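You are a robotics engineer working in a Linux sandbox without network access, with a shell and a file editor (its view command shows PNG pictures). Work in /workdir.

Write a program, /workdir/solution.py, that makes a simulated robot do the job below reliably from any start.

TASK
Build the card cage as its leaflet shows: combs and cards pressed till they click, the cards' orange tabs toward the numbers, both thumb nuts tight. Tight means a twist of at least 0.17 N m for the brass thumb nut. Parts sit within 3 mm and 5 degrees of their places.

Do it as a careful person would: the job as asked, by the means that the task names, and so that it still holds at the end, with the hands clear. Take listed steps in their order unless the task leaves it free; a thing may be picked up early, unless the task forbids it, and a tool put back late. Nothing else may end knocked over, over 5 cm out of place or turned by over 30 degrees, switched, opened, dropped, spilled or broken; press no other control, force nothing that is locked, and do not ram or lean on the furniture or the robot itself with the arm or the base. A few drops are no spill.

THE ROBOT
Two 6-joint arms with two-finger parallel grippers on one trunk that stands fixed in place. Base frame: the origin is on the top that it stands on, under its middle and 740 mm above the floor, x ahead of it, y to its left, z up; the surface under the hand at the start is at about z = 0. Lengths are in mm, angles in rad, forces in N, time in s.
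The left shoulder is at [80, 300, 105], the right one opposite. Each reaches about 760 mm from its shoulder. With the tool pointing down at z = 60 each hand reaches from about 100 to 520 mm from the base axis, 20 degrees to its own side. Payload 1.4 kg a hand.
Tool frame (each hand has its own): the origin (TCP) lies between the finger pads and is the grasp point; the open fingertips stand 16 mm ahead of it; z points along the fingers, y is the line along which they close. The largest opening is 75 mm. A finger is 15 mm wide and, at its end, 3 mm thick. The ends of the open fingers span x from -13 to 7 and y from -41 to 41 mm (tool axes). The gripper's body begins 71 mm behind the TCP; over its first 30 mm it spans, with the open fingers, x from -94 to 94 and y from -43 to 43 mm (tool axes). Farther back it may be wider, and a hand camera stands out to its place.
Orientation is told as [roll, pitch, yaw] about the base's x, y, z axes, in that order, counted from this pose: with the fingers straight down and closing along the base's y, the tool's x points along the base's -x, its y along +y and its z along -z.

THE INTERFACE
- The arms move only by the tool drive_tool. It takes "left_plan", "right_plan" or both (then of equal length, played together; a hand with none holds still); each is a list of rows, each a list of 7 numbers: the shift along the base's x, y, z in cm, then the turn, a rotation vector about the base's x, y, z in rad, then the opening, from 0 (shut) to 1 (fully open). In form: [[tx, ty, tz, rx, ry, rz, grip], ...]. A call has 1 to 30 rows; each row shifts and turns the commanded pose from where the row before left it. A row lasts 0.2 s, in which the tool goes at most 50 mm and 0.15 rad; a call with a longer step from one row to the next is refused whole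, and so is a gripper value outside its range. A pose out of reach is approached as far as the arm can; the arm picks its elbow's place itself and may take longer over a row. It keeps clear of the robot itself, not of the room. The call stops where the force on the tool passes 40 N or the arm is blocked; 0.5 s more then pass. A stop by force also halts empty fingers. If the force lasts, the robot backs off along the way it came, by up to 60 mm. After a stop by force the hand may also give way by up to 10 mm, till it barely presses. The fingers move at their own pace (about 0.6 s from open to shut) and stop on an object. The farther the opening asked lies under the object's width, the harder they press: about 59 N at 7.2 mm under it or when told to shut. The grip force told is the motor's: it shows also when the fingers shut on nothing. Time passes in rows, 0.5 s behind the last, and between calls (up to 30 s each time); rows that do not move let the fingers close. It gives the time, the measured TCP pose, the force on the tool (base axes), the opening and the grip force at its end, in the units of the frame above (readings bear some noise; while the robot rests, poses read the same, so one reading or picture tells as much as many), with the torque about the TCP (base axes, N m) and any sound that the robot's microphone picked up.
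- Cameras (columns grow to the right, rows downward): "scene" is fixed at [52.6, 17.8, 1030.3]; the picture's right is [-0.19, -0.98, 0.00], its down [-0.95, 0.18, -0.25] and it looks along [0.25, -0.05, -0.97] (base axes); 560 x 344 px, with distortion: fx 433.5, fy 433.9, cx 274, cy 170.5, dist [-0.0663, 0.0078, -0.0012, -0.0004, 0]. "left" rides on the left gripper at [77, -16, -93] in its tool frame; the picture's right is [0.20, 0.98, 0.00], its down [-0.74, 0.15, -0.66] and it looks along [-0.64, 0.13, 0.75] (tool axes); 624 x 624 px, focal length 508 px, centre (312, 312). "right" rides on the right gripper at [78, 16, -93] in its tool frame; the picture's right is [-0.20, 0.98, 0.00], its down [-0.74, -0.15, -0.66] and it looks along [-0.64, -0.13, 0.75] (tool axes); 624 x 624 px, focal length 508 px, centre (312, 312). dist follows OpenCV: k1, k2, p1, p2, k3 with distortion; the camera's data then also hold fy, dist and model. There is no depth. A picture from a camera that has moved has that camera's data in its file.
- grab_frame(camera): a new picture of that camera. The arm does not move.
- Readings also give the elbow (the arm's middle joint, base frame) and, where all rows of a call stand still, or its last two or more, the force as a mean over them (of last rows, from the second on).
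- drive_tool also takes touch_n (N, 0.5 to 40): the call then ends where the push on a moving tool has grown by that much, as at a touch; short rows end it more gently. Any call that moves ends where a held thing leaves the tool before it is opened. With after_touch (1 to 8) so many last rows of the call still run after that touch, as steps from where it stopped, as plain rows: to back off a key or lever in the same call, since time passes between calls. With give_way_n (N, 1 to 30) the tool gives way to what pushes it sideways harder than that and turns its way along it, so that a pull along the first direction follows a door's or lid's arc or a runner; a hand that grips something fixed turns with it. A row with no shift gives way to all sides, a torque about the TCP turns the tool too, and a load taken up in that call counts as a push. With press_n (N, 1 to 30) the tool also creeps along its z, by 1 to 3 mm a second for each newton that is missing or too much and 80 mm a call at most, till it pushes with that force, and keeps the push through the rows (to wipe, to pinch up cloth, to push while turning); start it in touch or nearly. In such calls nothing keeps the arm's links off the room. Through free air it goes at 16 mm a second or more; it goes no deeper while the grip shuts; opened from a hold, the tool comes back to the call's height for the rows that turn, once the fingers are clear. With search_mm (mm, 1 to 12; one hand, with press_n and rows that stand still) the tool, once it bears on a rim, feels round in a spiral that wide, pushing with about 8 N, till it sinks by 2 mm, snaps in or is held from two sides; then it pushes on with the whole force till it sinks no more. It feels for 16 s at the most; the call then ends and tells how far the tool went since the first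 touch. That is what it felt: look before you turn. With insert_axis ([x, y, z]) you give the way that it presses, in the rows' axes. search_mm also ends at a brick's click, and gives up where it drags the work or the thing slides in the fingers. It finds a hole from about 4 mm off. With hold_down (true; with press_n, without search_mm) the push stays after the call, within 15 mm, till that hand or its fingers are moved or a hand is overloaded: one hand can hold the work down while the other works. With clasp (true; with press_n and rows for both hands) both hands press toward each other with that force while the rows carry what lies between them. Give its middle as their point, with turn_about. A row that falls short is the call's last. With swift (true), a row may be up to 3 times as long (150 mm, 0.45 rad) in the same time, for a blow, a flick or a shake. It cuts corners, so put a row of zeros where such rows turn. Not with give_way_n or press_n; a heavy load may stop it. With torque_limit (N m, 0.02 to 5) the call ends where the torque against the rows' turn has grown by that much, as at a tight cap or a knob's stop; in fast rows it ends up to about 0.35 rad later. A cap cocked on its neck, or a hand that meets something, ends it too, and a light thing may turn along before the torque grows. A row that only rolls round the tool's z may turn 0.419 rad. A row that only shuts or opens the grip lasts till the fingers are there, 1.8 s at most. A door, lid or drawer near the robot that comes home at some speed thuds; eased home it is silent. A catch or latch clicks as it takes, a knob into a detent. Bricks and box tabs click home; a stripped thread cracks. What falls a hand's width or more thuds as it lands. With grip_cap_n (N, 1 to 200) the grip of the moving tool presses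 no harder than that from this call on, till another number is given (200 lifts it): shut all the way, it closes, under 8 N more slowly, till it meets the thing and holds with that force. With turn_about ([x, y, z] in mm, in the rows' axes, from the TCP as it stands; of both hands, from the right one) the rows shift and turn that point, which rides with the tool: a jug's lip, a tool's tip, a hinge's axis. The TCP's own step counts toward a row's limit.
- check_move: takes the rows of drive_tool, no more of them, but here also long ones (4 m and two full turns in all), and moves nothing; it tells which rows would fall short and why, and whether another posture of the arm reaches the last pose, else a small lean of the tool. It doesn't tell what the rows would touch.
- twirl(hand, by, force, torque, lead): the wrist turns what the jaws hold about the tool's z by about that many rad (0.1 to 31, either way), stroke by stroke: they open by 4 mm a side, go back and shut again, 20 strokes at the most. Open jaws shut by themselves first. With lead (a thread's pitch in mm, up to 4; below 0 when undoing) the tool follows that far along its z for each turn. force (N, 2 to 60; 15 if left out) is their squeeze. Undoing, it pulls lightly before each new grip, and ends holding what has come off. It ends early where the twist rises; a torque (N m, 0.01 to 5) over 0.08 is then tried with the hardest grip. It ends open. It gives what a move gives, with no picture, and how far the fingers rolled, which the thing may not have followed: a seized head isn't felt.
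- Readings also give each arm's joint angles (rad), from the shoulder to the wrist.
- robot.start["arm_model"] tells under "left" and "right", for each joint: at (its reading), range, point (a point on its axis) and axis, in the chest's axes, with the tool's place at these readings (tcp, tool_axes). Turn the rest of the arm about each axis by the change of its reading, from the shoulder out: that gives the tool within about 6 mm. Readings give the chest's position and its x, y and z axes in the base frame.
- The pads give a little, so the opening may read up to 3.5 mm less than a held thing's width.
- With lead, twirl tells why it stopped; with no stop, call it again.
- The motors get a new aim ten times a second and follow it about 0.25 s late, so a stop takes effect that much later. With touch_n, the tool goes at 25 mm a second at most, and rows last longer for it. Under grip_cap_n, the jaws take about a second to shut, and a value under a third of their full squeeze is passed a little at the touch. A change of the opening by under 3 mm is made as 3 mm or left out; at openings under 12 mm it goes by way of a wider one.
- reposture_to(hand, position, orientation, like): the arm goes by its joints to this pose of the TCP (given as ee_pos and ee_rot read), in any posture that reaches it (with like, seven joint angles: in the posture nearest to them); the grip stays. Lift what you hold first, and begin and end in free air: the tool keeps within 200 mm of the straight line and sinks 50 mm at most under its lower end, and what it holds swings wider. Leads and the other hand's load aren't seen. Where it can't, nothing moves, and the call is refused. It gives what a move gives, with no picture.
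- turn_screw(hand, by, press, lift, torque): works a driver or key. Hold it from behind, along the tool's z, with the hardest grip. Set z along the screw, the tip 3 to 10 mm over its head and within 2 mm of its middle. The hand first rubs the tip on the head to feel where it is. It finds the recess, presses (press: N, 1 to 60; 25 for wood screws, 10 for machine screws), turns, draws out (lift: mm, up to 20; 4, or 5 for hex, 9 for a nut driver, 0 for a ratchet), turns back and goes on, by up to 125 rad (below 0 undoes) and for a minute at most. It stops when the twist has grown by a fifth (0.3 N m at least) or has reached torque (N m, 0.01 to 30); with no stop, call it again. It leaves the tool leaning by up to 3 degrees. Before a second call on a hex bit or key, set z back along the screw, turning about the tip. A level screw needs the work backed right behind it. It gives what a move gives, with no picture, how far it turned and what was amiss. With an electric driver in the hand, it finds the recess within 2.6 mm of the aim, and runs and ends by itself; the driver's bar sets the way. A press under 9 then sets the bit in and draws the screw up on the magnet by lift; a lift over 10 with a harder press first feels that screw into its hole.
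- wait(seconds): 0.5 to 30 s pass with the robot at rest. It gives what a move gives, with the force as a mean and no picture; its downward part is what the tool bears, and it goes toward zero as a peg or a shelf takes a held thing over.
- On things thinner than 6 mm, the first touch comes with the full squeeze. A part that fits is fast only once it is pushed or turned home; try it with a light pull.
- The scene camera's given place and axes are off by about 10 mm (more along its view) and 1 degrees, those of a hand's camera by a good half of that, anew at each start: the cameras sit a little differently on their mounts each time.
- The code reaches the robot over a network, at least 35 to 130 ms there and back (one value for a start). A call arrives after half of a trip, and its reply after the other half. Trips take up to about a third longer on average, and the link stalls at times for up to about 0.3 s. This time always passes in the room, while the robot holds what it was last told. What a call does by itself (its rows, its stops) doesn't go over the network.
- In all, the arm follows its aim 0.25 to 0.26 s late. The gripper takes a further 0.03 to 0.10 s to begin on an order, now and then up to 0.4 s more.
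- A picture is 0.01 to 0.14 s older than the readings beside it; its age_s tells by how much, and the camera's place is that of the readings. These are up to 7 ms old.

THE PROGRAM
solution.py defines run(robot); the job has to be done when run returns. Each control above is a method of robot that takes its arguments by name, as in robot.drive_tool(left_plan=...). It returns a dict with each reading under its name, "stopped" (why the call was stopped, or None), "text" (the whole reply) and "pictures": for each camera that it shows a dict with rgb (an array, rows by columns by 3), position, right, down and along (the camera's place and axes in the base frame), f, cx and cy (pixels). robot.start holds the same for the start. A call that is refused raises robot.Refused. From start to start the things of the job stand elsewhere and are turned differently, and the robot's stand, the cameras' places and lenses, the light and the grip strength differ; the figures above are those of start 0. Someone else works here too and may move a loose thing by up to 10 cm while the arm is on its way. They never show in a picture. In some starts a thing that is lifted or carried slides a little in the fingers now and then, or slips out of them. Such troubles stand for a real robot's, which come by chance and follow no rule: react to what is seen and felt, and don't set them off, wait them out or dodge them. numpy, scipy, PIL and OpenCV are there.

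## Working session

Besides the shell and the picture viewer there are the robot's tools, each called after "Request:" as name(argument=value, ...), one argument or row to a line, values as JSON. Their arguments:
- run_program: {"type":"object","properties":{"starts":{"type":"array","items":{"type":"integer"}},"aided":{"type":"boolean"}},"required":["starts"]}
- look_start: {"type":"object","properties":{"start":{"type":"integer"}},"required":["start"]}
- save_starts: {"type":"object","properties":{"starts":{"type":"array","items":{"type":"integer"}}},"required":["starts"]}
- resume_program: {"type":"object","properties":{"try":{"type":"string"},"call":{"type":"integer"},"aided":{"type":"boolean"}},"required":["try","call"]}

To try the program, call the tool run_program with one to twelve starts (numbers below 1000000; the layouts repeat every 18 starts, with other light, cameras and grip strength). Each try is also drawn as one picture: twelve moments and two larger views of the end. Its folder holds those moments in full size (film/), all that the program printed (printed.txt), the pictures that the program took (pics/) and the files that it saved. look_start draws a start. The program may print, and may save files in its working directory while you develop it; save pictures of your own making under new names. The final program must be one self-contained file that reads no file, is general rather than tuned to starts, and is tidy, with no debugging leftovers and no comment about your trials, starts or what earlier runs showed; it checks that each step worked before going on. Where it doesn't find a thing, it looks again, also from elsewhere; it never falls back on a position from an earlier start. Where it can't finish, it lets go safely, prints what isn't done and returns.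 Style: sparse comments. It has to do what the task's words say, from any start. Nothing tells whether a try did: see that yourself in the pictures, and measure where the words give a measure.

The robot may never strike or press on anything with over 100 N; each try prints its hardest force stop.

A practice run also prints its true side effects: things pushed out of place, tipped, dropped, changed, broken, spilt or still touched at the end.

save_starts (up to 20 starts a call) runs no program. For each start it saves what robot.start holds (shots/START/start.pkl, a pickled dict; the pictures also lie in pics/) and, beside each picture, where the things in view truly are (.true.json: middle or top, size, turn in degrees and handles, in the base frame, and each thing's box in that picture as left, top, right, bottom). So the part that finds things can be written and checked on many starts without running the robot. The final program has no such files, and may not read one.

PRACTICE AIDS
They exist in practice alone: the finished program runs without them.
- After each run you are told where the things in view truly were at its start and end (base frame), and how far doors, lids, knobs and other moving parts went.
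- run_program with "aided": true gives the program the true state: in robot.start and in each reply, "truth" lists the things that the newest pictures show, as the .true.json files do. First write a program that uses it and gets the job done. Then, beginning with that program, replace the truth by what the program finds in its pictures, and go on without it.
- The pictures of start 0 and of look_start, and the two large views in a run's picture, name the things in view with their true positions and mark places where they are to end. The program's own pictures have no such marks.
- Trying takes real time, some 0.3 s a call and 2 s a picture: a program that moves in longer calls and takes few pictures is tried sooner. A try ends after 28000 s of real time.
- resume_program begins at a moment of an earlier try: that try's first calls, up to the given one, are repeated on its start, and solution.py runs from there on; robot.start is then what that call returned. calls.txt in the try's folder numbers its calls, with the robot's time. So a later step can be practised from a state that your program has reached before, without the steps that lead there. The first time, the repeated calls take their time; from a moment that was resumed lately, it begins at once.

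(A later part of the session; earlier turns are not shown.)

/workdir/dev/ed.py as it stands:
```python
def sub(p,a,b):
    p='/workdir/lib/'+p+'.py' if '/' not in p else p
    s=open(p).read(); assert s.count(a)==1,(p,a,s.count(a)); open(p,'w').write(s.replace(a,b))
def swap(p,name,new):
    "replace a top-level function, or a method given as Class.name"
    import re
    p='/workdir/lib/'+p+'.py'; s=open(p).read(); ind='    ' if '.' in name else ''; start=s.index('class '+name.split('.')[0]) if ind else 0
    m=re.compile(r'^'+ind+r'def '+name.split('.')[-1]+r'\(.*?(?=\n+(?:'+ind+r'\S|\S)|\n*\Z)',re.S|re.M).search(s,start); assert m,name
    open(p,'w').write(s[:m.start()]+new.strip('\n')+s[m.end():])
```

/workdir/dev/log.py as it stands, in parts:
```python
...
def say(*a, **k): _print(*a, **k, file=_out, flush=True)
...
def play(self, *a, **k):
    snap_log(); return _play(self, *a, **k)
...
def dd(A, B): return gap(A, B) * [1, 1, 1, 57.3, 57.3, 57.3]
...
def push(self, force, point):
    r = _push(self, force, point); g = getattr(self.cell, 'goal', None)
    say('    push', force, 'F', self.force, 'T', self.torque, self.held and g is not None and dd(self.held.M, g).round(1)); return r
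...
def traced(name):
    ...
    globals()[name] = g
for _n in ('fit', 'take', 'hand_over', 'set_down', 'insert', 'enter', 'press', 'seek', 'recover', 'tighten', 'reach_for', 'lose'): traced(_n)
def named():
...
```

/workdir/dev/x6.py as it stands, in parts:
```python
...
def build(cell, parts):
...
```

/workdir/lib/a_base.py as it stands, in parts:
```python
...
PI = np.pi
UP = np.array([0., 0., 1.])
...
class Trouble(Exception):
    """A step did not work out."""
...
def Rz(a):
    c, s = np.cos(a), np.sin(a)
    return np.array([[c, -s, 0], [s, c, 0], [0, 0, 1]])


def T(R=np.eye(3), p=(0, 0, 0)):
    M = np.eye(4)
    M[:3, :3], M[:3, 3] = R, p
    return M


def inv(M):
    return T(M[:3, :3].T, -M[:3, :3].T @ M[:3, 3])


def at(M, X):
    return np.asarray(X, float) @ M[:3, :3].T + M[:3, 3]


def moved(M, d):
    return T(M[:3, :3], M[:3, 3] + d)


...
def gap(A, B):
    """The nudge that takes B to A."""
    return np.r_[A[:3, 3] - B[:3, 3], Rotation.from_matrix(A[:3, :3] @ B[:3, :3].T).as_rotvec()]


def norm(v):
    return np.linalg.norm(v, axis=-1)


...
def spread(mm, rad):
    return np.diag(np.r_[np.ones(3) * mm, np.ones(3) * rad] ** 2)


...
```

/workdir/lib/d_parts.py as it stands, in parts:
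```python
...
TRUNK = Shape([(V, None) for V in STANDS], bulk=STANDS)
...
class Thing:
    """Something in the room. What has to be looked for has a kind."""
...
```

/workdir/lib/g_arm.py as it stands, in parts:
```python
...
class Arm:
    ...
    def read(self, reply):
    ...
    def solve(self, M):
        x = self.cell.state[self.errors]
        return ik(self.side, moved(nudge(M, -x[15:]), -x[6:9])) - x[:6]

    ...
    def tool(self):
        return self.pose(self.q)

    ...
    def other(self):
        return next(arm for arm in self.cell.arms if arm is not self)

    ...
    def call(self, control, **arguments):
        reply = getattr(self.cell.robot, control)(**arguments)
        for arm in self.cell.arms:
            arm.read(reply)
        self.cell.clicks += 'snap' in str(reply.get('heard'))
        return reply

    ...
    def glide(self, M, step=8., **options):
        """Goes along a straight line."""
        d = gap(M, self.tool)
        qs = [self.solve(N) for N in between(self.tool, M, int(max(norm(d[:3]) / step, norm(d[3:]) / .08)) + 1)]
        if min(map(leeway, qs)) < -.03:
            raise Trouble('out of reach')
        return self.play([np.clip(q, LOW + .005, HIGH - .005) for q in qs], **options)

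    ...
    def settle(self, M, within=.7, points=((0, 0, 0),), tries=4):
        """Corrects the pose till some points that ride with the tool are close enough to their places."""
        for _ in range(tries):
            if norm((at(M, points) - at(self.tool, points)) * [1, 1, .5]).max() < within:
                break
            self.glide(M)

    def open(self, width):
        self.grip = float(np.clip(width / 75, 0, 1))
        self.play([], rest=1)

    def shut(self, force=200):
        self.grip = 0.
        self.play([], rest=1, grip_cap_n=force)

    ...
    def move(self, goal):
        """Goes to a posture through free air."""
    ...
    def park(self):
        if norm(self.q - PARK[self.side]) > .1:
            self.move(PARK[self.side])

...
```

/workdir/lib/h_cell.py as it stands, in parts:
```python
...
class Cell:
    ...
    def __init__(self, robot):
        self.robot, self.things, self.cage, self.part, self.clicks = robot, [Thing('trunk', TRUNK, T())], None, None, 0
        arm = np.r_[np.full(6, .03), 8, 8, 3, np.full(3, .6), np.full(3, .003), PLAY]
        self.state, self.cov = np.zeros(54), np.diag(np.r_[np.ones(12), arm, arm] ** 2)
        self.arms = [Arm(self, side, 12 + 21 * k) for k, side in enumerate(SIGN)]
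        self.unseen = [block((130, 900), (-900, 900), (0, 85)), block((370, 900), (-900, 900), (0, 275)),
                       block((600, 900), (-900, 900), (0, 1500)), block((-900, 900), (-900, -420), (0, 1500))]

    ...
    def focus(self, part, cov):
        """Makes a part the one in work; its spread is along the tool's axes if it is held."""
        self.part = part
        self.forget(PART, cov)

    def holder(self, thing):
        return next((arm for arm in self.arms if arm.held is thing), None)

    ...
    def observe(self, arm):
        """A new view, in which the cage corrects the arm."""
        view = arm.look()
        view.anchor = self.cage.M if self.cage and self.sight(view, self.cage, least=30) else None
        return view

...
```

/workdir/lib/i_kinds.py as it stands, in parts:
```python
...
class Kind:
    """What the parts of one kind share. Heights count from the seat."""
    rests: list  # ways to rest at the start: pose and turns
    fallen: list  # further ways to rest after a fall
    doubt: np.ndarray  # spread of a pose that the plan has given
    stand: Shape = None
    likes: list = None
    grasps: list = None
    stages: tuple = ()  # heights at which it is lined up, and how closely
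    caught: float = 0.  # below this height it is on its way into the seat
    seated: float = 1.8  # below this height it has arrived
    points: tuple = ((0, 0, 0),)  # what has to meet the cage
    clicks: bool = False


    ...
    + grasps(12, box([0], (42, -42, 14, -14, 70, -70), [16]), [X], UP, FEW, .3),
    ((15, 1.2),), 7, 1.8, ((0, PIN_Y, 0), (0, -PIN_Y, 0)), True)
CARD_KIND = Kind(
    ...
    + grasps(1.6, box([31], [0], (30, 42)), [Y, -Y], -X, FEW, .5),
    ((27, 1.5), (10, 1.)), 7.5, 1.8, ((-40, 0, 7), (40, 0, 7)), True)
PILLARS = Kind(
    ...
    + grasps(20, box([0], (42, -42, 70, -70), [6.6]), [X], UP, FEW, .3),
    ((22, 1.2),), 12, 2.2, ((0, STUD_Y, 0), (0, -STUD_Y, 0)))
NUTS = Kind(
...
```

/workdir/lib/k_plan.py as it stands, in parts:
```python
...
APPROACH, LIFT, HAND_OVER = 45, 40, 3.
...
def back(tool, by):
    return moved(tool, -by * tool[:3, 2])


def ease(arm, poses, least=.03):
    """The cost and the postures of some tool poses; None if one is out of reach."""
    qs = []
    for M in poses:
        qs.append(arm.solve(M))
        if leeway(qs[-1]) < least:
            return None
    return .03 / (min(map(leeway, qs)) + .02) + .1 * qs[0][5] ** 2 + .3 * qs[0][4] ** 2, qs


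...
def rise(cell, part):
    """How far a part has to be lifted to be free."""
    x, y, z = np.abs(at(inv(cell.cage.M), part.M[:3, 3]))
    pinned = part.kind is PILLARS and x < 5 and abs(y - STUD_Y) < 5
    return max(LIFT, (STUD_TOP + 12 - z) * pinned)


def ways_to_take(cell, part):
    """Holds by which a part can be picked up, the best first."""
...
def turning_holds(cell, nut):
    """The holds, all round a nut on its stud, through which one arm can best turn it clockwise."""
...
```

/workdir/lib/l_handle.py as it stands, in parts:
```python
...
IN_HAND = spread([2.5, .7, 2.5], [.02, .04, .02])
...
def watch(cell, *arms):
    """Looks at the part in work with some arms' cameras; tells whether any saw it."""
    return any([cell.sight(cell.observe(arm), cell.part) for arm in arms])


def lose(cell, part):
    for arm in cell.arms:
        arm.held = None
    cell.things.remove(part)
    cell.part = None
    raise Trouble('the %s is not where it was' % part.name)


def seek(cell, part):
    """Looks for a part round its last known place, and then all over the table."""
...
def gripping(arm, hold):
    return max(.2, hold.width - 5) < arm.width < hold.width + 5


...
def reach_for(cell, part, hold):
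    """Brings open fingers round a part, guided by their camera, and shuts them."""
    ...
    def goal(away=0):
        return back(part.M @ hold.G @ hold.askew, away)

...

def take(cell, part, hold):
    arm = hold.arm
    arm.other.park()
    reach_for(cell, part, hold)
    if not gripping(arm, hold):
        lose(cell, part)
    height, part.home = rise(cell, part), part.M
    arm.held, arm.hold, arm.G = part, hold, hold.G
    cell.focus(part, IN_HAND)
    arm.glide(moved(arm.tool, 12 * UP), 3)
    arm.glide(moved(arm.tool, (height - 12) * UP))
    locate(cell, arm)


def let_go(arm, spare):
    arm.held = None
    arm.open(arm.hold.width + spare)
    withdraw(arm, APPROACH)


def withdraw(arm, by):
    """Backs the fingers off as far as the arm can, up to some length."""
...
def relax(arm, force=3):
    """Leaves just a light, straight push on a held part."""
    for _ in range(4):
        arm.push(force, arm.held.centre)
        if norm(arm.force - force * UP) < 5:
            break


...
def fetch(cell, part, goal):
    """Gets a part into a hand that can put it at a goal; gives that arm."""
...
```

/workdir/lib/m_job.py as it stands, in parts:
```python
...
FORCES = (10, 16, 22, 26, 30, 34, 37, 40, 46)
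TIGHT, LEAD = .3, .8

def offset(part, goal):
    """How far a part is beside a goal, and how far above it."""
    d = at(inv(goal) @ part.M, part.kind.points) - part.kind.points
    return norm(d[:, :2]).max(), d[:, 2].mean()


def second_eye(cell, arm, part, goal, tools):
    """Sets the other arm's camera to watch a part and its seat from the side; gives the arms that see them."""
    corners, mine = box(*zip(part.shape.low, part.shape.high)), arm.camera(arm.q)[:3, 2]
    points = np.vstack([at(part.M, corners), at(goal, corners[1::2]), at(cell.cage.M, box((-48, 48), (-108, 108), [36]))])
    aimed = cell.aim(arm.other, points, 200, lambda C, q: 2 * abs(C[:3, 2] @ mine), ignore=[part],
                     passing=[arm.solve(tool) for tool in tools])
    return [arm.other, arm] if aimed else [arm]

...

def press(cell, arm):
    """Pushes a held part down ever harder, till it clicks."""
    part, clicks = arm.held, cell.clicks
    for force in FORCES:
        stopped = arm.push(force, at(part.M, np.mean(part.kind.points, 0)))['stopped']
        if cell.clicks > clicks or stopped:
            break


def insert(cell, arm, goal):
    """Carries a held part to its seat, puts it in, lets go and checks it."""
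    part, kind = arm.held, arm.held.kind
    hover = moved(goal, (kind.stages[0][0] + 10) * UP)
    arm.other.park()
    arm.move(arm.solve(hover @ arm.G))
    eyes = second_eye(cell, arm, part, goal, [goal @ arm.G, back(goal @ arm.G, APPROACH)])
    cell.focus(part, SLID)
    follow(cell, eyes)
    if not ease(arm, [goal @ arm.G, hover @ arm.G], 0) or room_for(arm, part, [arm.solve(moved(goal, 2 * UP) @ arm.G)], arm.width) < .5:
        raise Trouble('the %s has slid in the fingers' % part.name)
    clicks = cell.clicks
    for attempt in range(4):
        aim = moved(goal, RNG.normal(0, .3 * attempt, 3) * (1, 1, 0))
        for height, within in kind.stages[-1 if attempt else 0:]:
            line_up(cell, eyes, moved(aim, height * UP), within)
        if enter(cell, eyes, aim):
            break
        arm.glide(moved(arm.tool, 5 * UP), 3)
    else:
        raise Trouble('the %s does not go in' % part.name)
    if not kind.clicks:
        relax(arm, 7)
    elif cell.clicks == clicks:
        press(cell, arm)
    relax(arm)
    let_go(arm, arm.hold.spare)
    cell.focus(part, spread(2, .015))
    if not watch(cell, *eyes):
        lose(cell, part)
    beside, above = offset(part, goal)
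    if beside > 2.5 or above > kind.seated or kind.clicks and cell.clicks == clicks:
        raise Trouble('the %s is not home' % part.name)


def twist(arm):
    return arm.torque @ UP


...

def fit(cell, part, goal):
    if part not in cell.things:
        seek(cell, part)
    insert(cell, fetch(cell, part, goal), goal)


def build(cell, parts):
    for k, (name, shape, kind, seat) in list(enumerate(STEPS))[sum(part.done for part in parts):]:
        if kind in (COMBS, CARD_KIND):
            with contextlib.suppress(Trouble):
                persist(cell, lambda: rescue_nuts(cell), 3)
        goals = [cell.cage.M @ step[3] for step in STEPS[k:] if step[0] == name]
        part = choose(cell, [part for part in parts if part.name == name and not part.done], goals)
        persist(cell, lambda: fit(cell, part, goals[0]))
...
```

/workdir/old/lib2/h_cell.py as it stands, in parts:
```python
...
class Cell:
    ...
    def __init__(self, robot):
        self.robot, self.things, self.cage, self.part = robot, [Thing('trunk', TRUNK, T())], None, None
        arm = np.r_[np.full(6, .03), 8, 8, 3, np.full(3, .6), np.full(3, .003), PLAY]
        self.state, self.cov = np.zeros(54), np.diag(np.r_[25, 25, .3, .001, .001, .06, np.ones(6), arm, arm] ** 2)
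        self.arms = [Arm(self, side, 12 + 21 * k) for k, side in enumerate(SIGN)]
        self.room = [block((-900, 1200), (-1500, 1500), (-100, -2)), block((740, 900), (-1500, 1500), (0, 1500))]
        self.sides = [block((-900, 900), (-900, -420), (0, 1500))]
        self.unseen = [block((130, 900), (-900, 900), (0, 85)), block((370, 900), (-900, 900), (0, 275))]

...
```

```bash
cd /workdir; grep "^NUT\|^limit\|yaw\|^step\|heard\|Trace\|Error" runs/032_start0/dev.txt | cut -c1-150
```

```text
NUT 0 right [60.0]
limit 0.12 True None [-0.05 -0.13 -0.01] [ 0.07  0.02 -0.01] [-1.5 -0.7  0.9] [-0.24  1.38  0.1  -0.05 -0.09  0.2 ]
    yaw [60.0]
limit 0.17 True None [-0.04  0.01 -0.01] [ 0.   -0.01  0.04] [ 0.4  0.4 -0.4] [-0.01 -0.1  -0.01  0.03  0.05 -0.1 ]
    yaw [60.0]
limit 0.2 True None [ 0.02  0.06 -0.04] [ 0.07  0.02 -0.01] [-0.9 -1.1  0.6] [-0.21  0.92 -0.15 -0.01 -0.03 -0.11]
    yaw [60.0]
limit 0.25 True None [0.07 0.13 0.01] [ 0.02  0.04 -0.05] [0.1 0.3 0.1] [ 0.14 -0.99 -0.03 -0.02 -0.08 -0.8 ]
    yaw [59.0]
limit 0.25 True None [0.05 0.08 0.01] [-0.02  0.   -0.06] [0.7 0.2 0.5] [-0.06 -0.58 -0.07  0.03  0.02 -0.55]
    yaw [59.0]
limit 0.3 True None [ 0.05  0.13 -0.01] [0.   0.03 0.  ] [ 0.5  0.6 -0.2] [-0.04 -0.73  0.13  0.04  0.02 -0.74]
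    yaw [58.0]
limit 0.3 True None [0.05 0.05 0.02] [-0.02  0.01 -0.05] [-0.4  0.5 -0.5] [-0.07 -0.16 -0.07 -0.05  0.08 -0.69]
    yaw [57.0]
limit 0.35 True None [0.02 0.06 0.02] [ 0.05  0.07 -0.04] [ 0.1  0.  -0.2] [-0.38  0.22 -0.31  0.09 -0.16 -3.83]
    yaw [54.0]
limit 0.4 True None [0.05 0.07 0.01] [0.07 0.13 0.02] [ 0.  -0.2  0.7] [  0.56  -0.26  -0.34   0.43   0.08 -17.45]
    yaw [51.0]
limit 0.5 True None [ 0.03 -0.02  0.03] [0.07 0.06 0.03] [-0.2  0.1  1.7] [  0.35  -1.31  -0.05  -0.35  -0.33 -15.41]
    yaw [36.0]
limit 0.6 False None [0.09 0.08 0.09] [0.06 0.02 0.49] [ 0.8 -0.3  2.9] [  0.99  -1.17  -0.73  -0.22  -0.37 -29.12]
    yaw [33.0]
limit 0.8 False None [0.04 0.   0.  ] [0.26 0.16 0.47] [ 1.7 -1.7  1. ] [  2.02  -0.19  -0.61  -0.29  -0.91 -29.58]
    yaw [29.0]
NUT 1 left [125.0]
step 0 None [ 0.09 -0.05  0.24] [ 1.4 -1.8  4.1] [-0.02 -0.02 -0.48] [125.0]
step 1 None [ 0.05 -0.06  0.21] [-1.8  0.6  1.3] [ 0.13 -0.13 -2.03] 
step 2 None [ 0.03 -0.02  0.32] [-0.5 -1.8  4.1] [-0.   -0.13 -3.43] 
step 3 None [-0.1  -0.1   0.26] [-0.7 -0.6  3.3] [-0.18 -0.06 -4.86] 
step 4 None [-0.01 -0.07  0.28] [-0.7  0.1  1.6] [-0.08 -0.1  -6.69] 
step 5 None [ 0.09 -0.07  0.29] [-1.  -1.9  4.2] [ 0.11  0.12 -8.7 ] [117.0]
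step 6 None [ 0.02 -0.04  0.44] [-0.9 -1.8  3.4] [ 0.36 -1.37 -9.9 ] 
step 7 None [-0.07  0.03  0.34] [-0.7 -2.8  2.6] [  0.3   -1.22 -11.41] 
step 8 None [ 0.05 -0.1   0.38] [-0.8 -1.9  3.8] [  0.26  -0.95 -13.38] 
step 9 None [-0.08 -0.03  0.4 ] [-1.6 -1.   2.7] [  0.22  -0.62 -14.7 ] 
step 10 None [-0.04 -0.02  0.39] [-0.1 -2.5  4.2] [  0.17  -0.46 -16.64] [110.0]
step 11 None [-0.14  0.02  0.39] [-0.4 -2.1  4.6] [  0.21  -1.33 -18.28] 
step 12 None [-0.1   0.02  0.43] [-0.5 -1.3  2.6] [ -0.12  -1.56 -19.59] 
step 13 None [-0.13 -0.04  0.44] [ 0.4 -0.7  3.6] [ -0.19  -1.34 -21.31] 
step 14 None [-0.13  0.    0.47] [ 0.3 -1.2  2.9] [ -0.16  -0.99 -23.08] 
step 15 None [ 0.   -0.03  0.54] [-0.1 -0.8  2.4] [ -0.38  -1.02 -24.46] [103.0]
step 16 None [0.01 0.02 0.51] [ 0.4 -1.8  1.7] [  0.15  -1.32 -26.03] 
step 17 None [-0.16  0.04  0.41] [-1.6  0.2  0.9] [ -0.08  -1.84 -28.13] 
step 18 None [-0.14  0.    0.44] [ 1.  -0.2  2.4] [  0.03  -1.75 -29.94] 
step 19 None [-0.1   0.03  0.38] [ 1.3 -1.6  1.9] [  0.52  -1.29 -31.66] 
step 20 None [-0.11 -0.01  0.32] [ 1.4 -1.8  1.6] [  1.18  -1.28 -33.89] [101.0]
step 21 None [0.14 0.   0.37] [ 0.6 -1.4  1.7] [  0.34  -2.41 -35.28] 
step 22 None [-0.08  0.01  0.28] [-0.8  1.1  0.6] [  0.79  -1.98 -37.45] 
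step 23 None [-0.08  0.06  0.26] [ 1.6 -1.6  1.1] [  0.93  -1.56 -39.38] 
step 24 None [-0.05  0.07  0.18] [ 1.5 -0.9  1.1] [  0.33  -1.39 -41.48] 
step 25 None [ 0.06 -0.02  0.17] [ 0.8 -1.5  0.3] [  0.18  -1.28 -43.28] [101.0]
step 26 None [ 0.1  -0.04  0.15] [-0.5  0.4  0.4] [  0.36  -1.1  -45.29] 
step 27 None [ 0.11 -0.04  0.19] [ 0.  -1.3  0.7] [  0.44  -0.9  -46.64] 
step 28 None [0.   0.03 0.21] [ 0.9 -1.8  0.5] [  0.41  -1.07 -48.09] 
step 29 None [-0.01  0.06  0.3 ] [ 0.4  0.4 -0.4] [  0.45  -1.08 -49.49] 
step 30 None [-0.07 -0.09  0.43] [-2.3  0.8 -0.6] [  0.37  -1.17 -50.52] [100.0]
step 31 None [-0.08  0.02  0.45] [-0.5 -2.2  2.3] [  0.12  -1.66 -51.96] 
step 32 None [-0.05  0.03  0.51] [ 0.6 -1.   1.8] [  0.05  -1.46 -53.42] 
step 33 None [-0.03 -0.03  0.56] [-0.1 -1.7  0.8] [  0.32  -1.27 -55.23] 
step 34 None [ 0.   -0.16  0.6 ] [-2.5  0.2 -0.5] [ -0.08  -1.99 -56.7 ] 
step 35 None [-0.06  0.11  0.51] [ 1.2 -0.9  0. ] [  0.27  -1.56 -58.33] [96.0]
step 36 None [0.02 0.01 0.59] [-1.8 -1.2  1.2] [ -0.35  -2.35 -59.72] 
step 37 None [-0.07  0.03  0.56] [-2.5 -0.5 -1.2] [ -0.14  -1.65 -61.71] 
step 38 None [-0.07  0.    0.52] [-2.6 -0.4 -0.3] [ -0.27  -1.6  -63.83] 
step 39 None [-0.06  0.14  0.45] [-1.5  1.   0.1] [ -0.22  -1.22 -65.62] 
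step 40 None [-0.08  0.11  0.5 ] [-0.9 -0.3 -0.4] [ -0.31  -1.28 -67.35] [94.0]
step 41 None [-0.02  0.02  0.44] [-2.3 -0.4  0.2] [ -0.7   -1.24 -69.15] 
step 42 None [-0.03  0.06  0.41] [-1.5 -0.5 -1.5] [ -0.63  -0.91 -71.09] 
step 43 None [0.   0.02 0.36] [-2.   0.2 -0.3] [ -0.59  -0.01 -73.31] 
step 44 None [-0.05  0.06  0.3 ] [-0.8  1.3  0.1] [ -0.7    0.28 -75.43] 
step 45 None [ 0.07 -0.1   0.35] [-1.7  0.7 -0.6] [  0.1   -0.02 -76.99] [93.0]
step 46 None [-0.03  0.06  0.17] [-1.4  0.4  0.8] [ -0.86  -0.57 -79.  ] 
step 47 None [-0.04  0.09  0.2 ] [-1.3  0.5  0. ] [ -0.72  -0.05 -80.94] 
step 48 None [ 0.   -0.02  0.19] [-0.7 -0.1  0.2] [ -0.85   0.36 -83.09] 
step 49 None [ 0.09 -0.06  0.21] [ 0.7 -2.4  0.8] [ -0.81   0.8  -84.58] 
```

```bash
cd /workdir
python3 - <<'E'
exec(open('/workdir/dev/ed.py').read())
swap('m_job','offset','''
def offset(part, goal):
    """How far a part is beside a goal, and how far above it."""
    d = at(inv(goal) @ part.M, part.kind.points) - part.kind.points
    return norm(d[:, :2]).max(), d[:, 2].mean()


def caught(part, goal):
    """Whether a part stands in its seat, if not yet all the way down; counts it as the likeness nearest to it."""
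    part.M = min((part.M @ like for like in part.kind.likes), key=lambda M: norm(gap(M, goal)[3:]))
    beside, above = offset(part, goal)
    return beside < 3 and above < part.kind.caught and part.M[:3, 2] @ goal[:3, 2] > np.cos(.1)
''')
swap('m_job','press','''
def press(cell, arm):
    """Pushes a held part down ever harder, till it clicks."""
    part = arm.held
    for force in FORCES:
        if part.clicked or force > 20 and arm.hold.lean > .55:
            break
        if arm.push(force, at(part.M, np.mean(part.kind.points, 0)))['stopped']:
            break


def release(cell, eyes):
    """Lets go of the part in work and looks where it stays."""
    arm, part = eyes[-1], cell.part
    relax(arm)
    let_go(arm, arm.hold.spare)
    cell.focus(part, spread(2, .015))
    if not watch(cell, *eyes) and not part.clicked:
        lose(cell, part)


def press_anew(cell, part, goal):
    """Grips a part that stands in its seat from straight above, and presses it home."""
    hold = min(ways_to_take(cell, part), key=lambda hold: hold.cost + 3 * hold.lean, default=None)
    if hold:
        grasp(cell, part, hold)
        press(cell, hold.arm)
        release(cell, [hold.arm])
''')
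sub('m_job',"""    clicks = cell.clicks
    for attempt""","""    for attempt""")
sub('m_job',"""    if not kind.clicks:
        relax(arm, 7)
    elif cell.clicks == clicks:
        press(cell, arm)
    relax(arm)
    let_go(arm, arm.hold.spare)
    cell.focus(part, spread(2, .015))
    if not watch(cell, *eyes):
        lose(cell, part)
    beside, above = offset(part, goal)
    if beside > 2.5 or above > kind.seated or kind.clicks and cell.clicks == clicks:
        raise Trouble('the %s is not home' % part.name)


def twist(arm):
    return arm.torque @ UP
""","""    if kind.clicks:
        press(cell, arm)
    else:
        relax(arm, 7)
    release(cell, eyes)
""")
swap('m_job','tighten','''
def stroke(arm, nut, holds, hard):
    """Grips a nut and turns it: briskly under a light grip, or slowly to the full twist. Tells if the twist ended it."""
    G = holds[0].G
    arm.settle(nut.M @ G, 1)
    arm.shut(200 if hard else 12)
    if not gripping(arm, holds[0]):
        raise Trouble('the fingers missed the nut')
    start, span = arm.tool @ inv(G), (len(holds) - 1) * 2 * PI / 48
    angles = np.linspace(0, min(span, .6), 30) if hard else np.linspace(0, span, len(holds))
    qs = [arm.solve(moved(start, -(LEAD * a / 2 / PI + .5) * UP) @ T(Rz(-a)) @ G) for a in angles]
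    ended = arm.play(qs, torque_limit=TIGHT if hard else .12)['stopped'] or hard and arm.torque @ UP > TIGHT
    arm.open(holds[0].width + 10)
    return bool(ended)


def tighten(cell, nut, goal):
    """Runs a nut down its stud till it is snug, and then tightens it till it twice withstands the full twist."""
    nut.M = moved(goal, offset(nut, goal)[1] * UP)
    holds = turning_holds(cell, nut)
    arm, ended = holds[0].arm, 0
    arm.hold = holds[0]
    arm.other.park()
    arm.open(holds[0].width + 12)
    arm.move(arm.solve(back(nut.M @ holds[0].G, APPROACH)))
    cell.observe(arm)
    arm.glide(back(nut.M @ holds[0].G, 18))
    for k in range(30 + 600 // len(holds)):
        if k % 3 == 0 or ended == 1:
            cell.focus(nut, spread([.5, .5, 1.5], .005))
            watch(cell, arm)
            nut.M = moved(goal, max(0, offset(nut, goal)[1]) * UP)
        ended = ended + 1 if stroke(arm, nut, holds, ended > 0) else 0
        if ended == 3:
            break
        behind = [hold for hold in holds if gap(arm.tool, nut.M @ hold.G)[5] < .05]
        arm.play([arm.solve(nut.M @ hold.G) for hold in holds[len(behind) - 1::-1]])
    withdraw(arm, APPROACH)
    if ended < 3 or offset(nut, goal)[1] > 2.5:
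        raise Trouble('the nut does not get tight')
''')
swap('m_job','fit','''
def fit(cell, part, goal):
    """Gets a part into its seat, from wherever it is."""
    lost = part not in cell.things
    if lost:
        seek(cell, part)
    if not (lost and caught(part, goal)):
        insert(cell, fetch(cell, part, goal), goal)
    if part.kind.clicks and not part.clicked and caught(part, goal):
        press_anew(cell, part, goal)
    if not caught(part, goal) or offset(part, goal)[1] > part.kind.seated or part.kind.clicks and not part.clicked:
        raise Trouble('the %s is not home' % part.name)
''')
sub('l_handle','''def take(cell, part, hold):
    arm = hold.arm
    arm.other.park()
    reach_for(cell, part, hold)
    if not gripping(arm, hold):
        lose(cell, part)
    height, part.home = rise(cell, part), part.M
    arm.held, arm.hold, arm.G = part, hold, hold.G
    cell.focus(part, IN_HAND)
''','''def grasp(cell, part, hold):
    arm = hold.arm
    arm.other.park()
    reach_for(cell, part, hold)
    if not gripping(arm, hold):
        lose(cell, part)
    arm.held, arm.hold, arm.G, part.home = part, hold, hold.G, part.M
    cell.focus(part, IN_HAND)


def take(cell, part, hold):
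    arm, height = hold.arm, rise(cell, part)
    grasp(cell, part, hold)
    part.clicked = False
''')
sub('g_arm',"        self.cell.clicks += 'snap' in str(reply.get('heard'))\n        return reply","        self.cell.listen(reply)\n        return reply")
sub('g_arm',"        self.cell.clicks += 'snap' in str(reply.get('heard'))\n","        self.cell.listen(reply)\n")
sub('h_cell',"self.robot, self.things, self.cage, self.part, self.clicks = robot, [Thing('trunk', TRUNK, T())], None, None, 0","self.robot, self.things, self.cage, self.part = robot, [Thing('trunk', TRUNK, T())], None, None")
sub('h_cell',"    def holder(self, thing):","""    def listen(self, reply):
        if self.part and 'snap' in str(reply.get('heard')):
            self.part.clicked = True

    def holder(self, thing):""")
sub('m_job',"arm.hold.lean > .55","lean(arm.tool) > .55")
sub('m_job',"hold.cost + 3 * hold.lean","hold.cost + 3 * lean(part.M @ hold.G)")
sub('k_plan',"def ease(","def lean(tool):\n    return np.arccos(np.clip(-tool[2, 2], -1, 1))\n\n\ndef ease(")
sub('i_kinds',"((15, 1.2),), 7, 1.8,","((15, 1.2),), 7, 3,")
sub('i_kinds',"((27, 1.5), (10, 1.)), 7.5, 1.8,","((27, 1.5), (10, 1.)), 7.5, 3,")
sub('i_kinds',"seated: float = 1.8","seated: float = 2.2")
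sub('i_kinds',"((22, 1.2),), 12, 2.2,","((22, 1.2),), 12, 2.5,")
sub('/workdir/dev/log.py',"'reach_for', 'lose'): traced(_n)","'reach_for', 'lose', 'press_anew'): traced(_n)\n_stroke = stroke\ndef stroke(arm, nut, holds, hard):\n    r = _stroke(arm, nut, holds, hard)\n    if hard or r: say('  stroke', hard, r, dd(arm.tool, nut.M @ holds[0].G), [t['yaw'] for t in arm.cell.truth or [] if 'brass' in t['name']])\n    return r")
E
grep -n "grasp\b" lib/*.py | grep -v "grasps" | head -30
```

```text
lib/g_arm.py:93:        """How far each posture stays from all things, and from a floor; `load` is a held shape with its grasp."""
lib/k_plan.py:38:def best_hold(arm, part, M, grasp, rise, spares, askew=np.eye(4)):
lib/k_plan.py:39:    """The best way for an arm to hold a part at M by a grasp, under any of the part's likenesses; or None."""
lib/k_plan.py:42:        tool = M @ like @ grasp.G @ askew
lib/k_plan.py:44:            options.append((*way, like @ grasp.G))
lib/k_plan.py:49:            balls = carried(M @ G @ askew, hand_balls(grasp.width + spare))
lib/k_plan.py:50:            if (balls[:, 2] - balls[:, 3]).min() > .2 and room_for(arm, part, qs[:1], grasp.width + spare) > 1:
lib/k_plan.py:51:                room = room_for(arm, part, [*qs, (qs[0] + qs[2]) / 2], grasp.width + spare)
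lib/k_plan.py:54:                    best = Hold(total, arm, G, grasp.width, spare, askew)
lib/k_plan.py:55:    return best and best._replace(cost=best.cost + grasp.cost)
lib/k_plan.py:72:        found = (best_hold(arm, part, part.M, grasp, rise(cell, part), (24, 14, 8), askew)
lib/k_plan.py:124:    def ending(arm, grasp):
lib/k_plan.py:125:        return best_hold(arm, part, goal, grasp, part.kind.stages[0][0] + 10, (12, 7))
lib/k_plan.py:139:            ways += [(a.cost + 2 * HAND_OVER + grasp.cost + b.cost, [a, Hold(0, arm.other, *grasp[1:], 20), b, b])
lib/k_plan.py:174:            G = T(Rz(turn)) @ grasp.G
lib/k_plan.py:176:            free = way and room_for(arm, nut, way[1][:1], grasp.width + 12) > 2
lib/k_plan.py:177:            holds.append(Hold(way[0] + grasp.cost, arm, G, grasp.width, 12) if free else None)
lib/l_handle.py:84:def grasp(cell, part, hold):
lib/l_handle.py:96:    grasp(cell, part, hold)
lib/m_job.py:83:        grasp(cell, part, hold)
```

```bash
cd /workdir && wc -l lib/*.py && cat mk && ls dev runs | head -120
```

```text
  140 lib/a_base.py
   38 lib/b_colours.py
   68 lib/c_shape.py
  130 lib/d_parts.py
  167 lib/e_vision.py
   94 lib/f_find.py
  256 lib/g_arm.py
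  162 lib/h_cell.py
   82 lib/i_kinds.py
  128 lib/j_survey.py
  186 lib/k_plan.py
  203 lib/l_handle.py
  235 lib/m_job.py
 1889 total
#!/bin/bash
# ./mk [dev files]; LIMIT=seconds for the watchdog of dev builds
cd /workdir
if [ $# -gt 0 ]; then (cat lib/*.py "$@"; sed "s/LIMIT/${LIMIT:-2700}/" dev/dog.py) > solution.py; else cat lib/*.py > solution.py; fi
python3 -m py_compile solution.py
dev:
arm0.py
ba0.py
c1.py
c2.py
c3.py
col0.py
crops.py
d1.py
d2.py
d3.py
dog.py
dv.py
e1.py
e2.py
e3.py
e4.py
ed.py
kin.py
kin0.py
lay.py
lg
log.py
mod0.py
p.sh
p1.py
p2.py
p3.py
plot.py
pv.py
r.py
refine.py
sh.py
show.py
sv.py
t1.py
t10.py
t11.py
t12.py
t13.py
t14.py
t15.py
t16.py
t17.py
t18.py
t19.py
t2.py
t20.py
t21.py
t22.py
t3.py
t4.py
t5.py
t6.py
t7.py
t8.py
t9.py
vis.py
x0.py
x1.py
x2.py
x3.py
x4.py
x5.py
x6.py
zoom.py

runs:
002_start0
003_start0
004_start5
005_start5
006_start0
006_start1
007_start0
008_start0
009_start0
010_start0
011_start0
012_start0
013_start0
014_start0
015_start0
016_start0
017_start0
018_start0
019_start0
020_start0
021_start0
022_start19
022_start26
023_start19
023_start21
023_start26
023_start29
024_start22
024_start23
024_start27
024_start28
024_start31
024_start32
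024_start33
024_start35
025_start20
025_start28
025_start29
025_start39
026_start0
026_start1
027_start0
028_start0
029_start0
029_start1
030_start0
031_start0
032_start0
```

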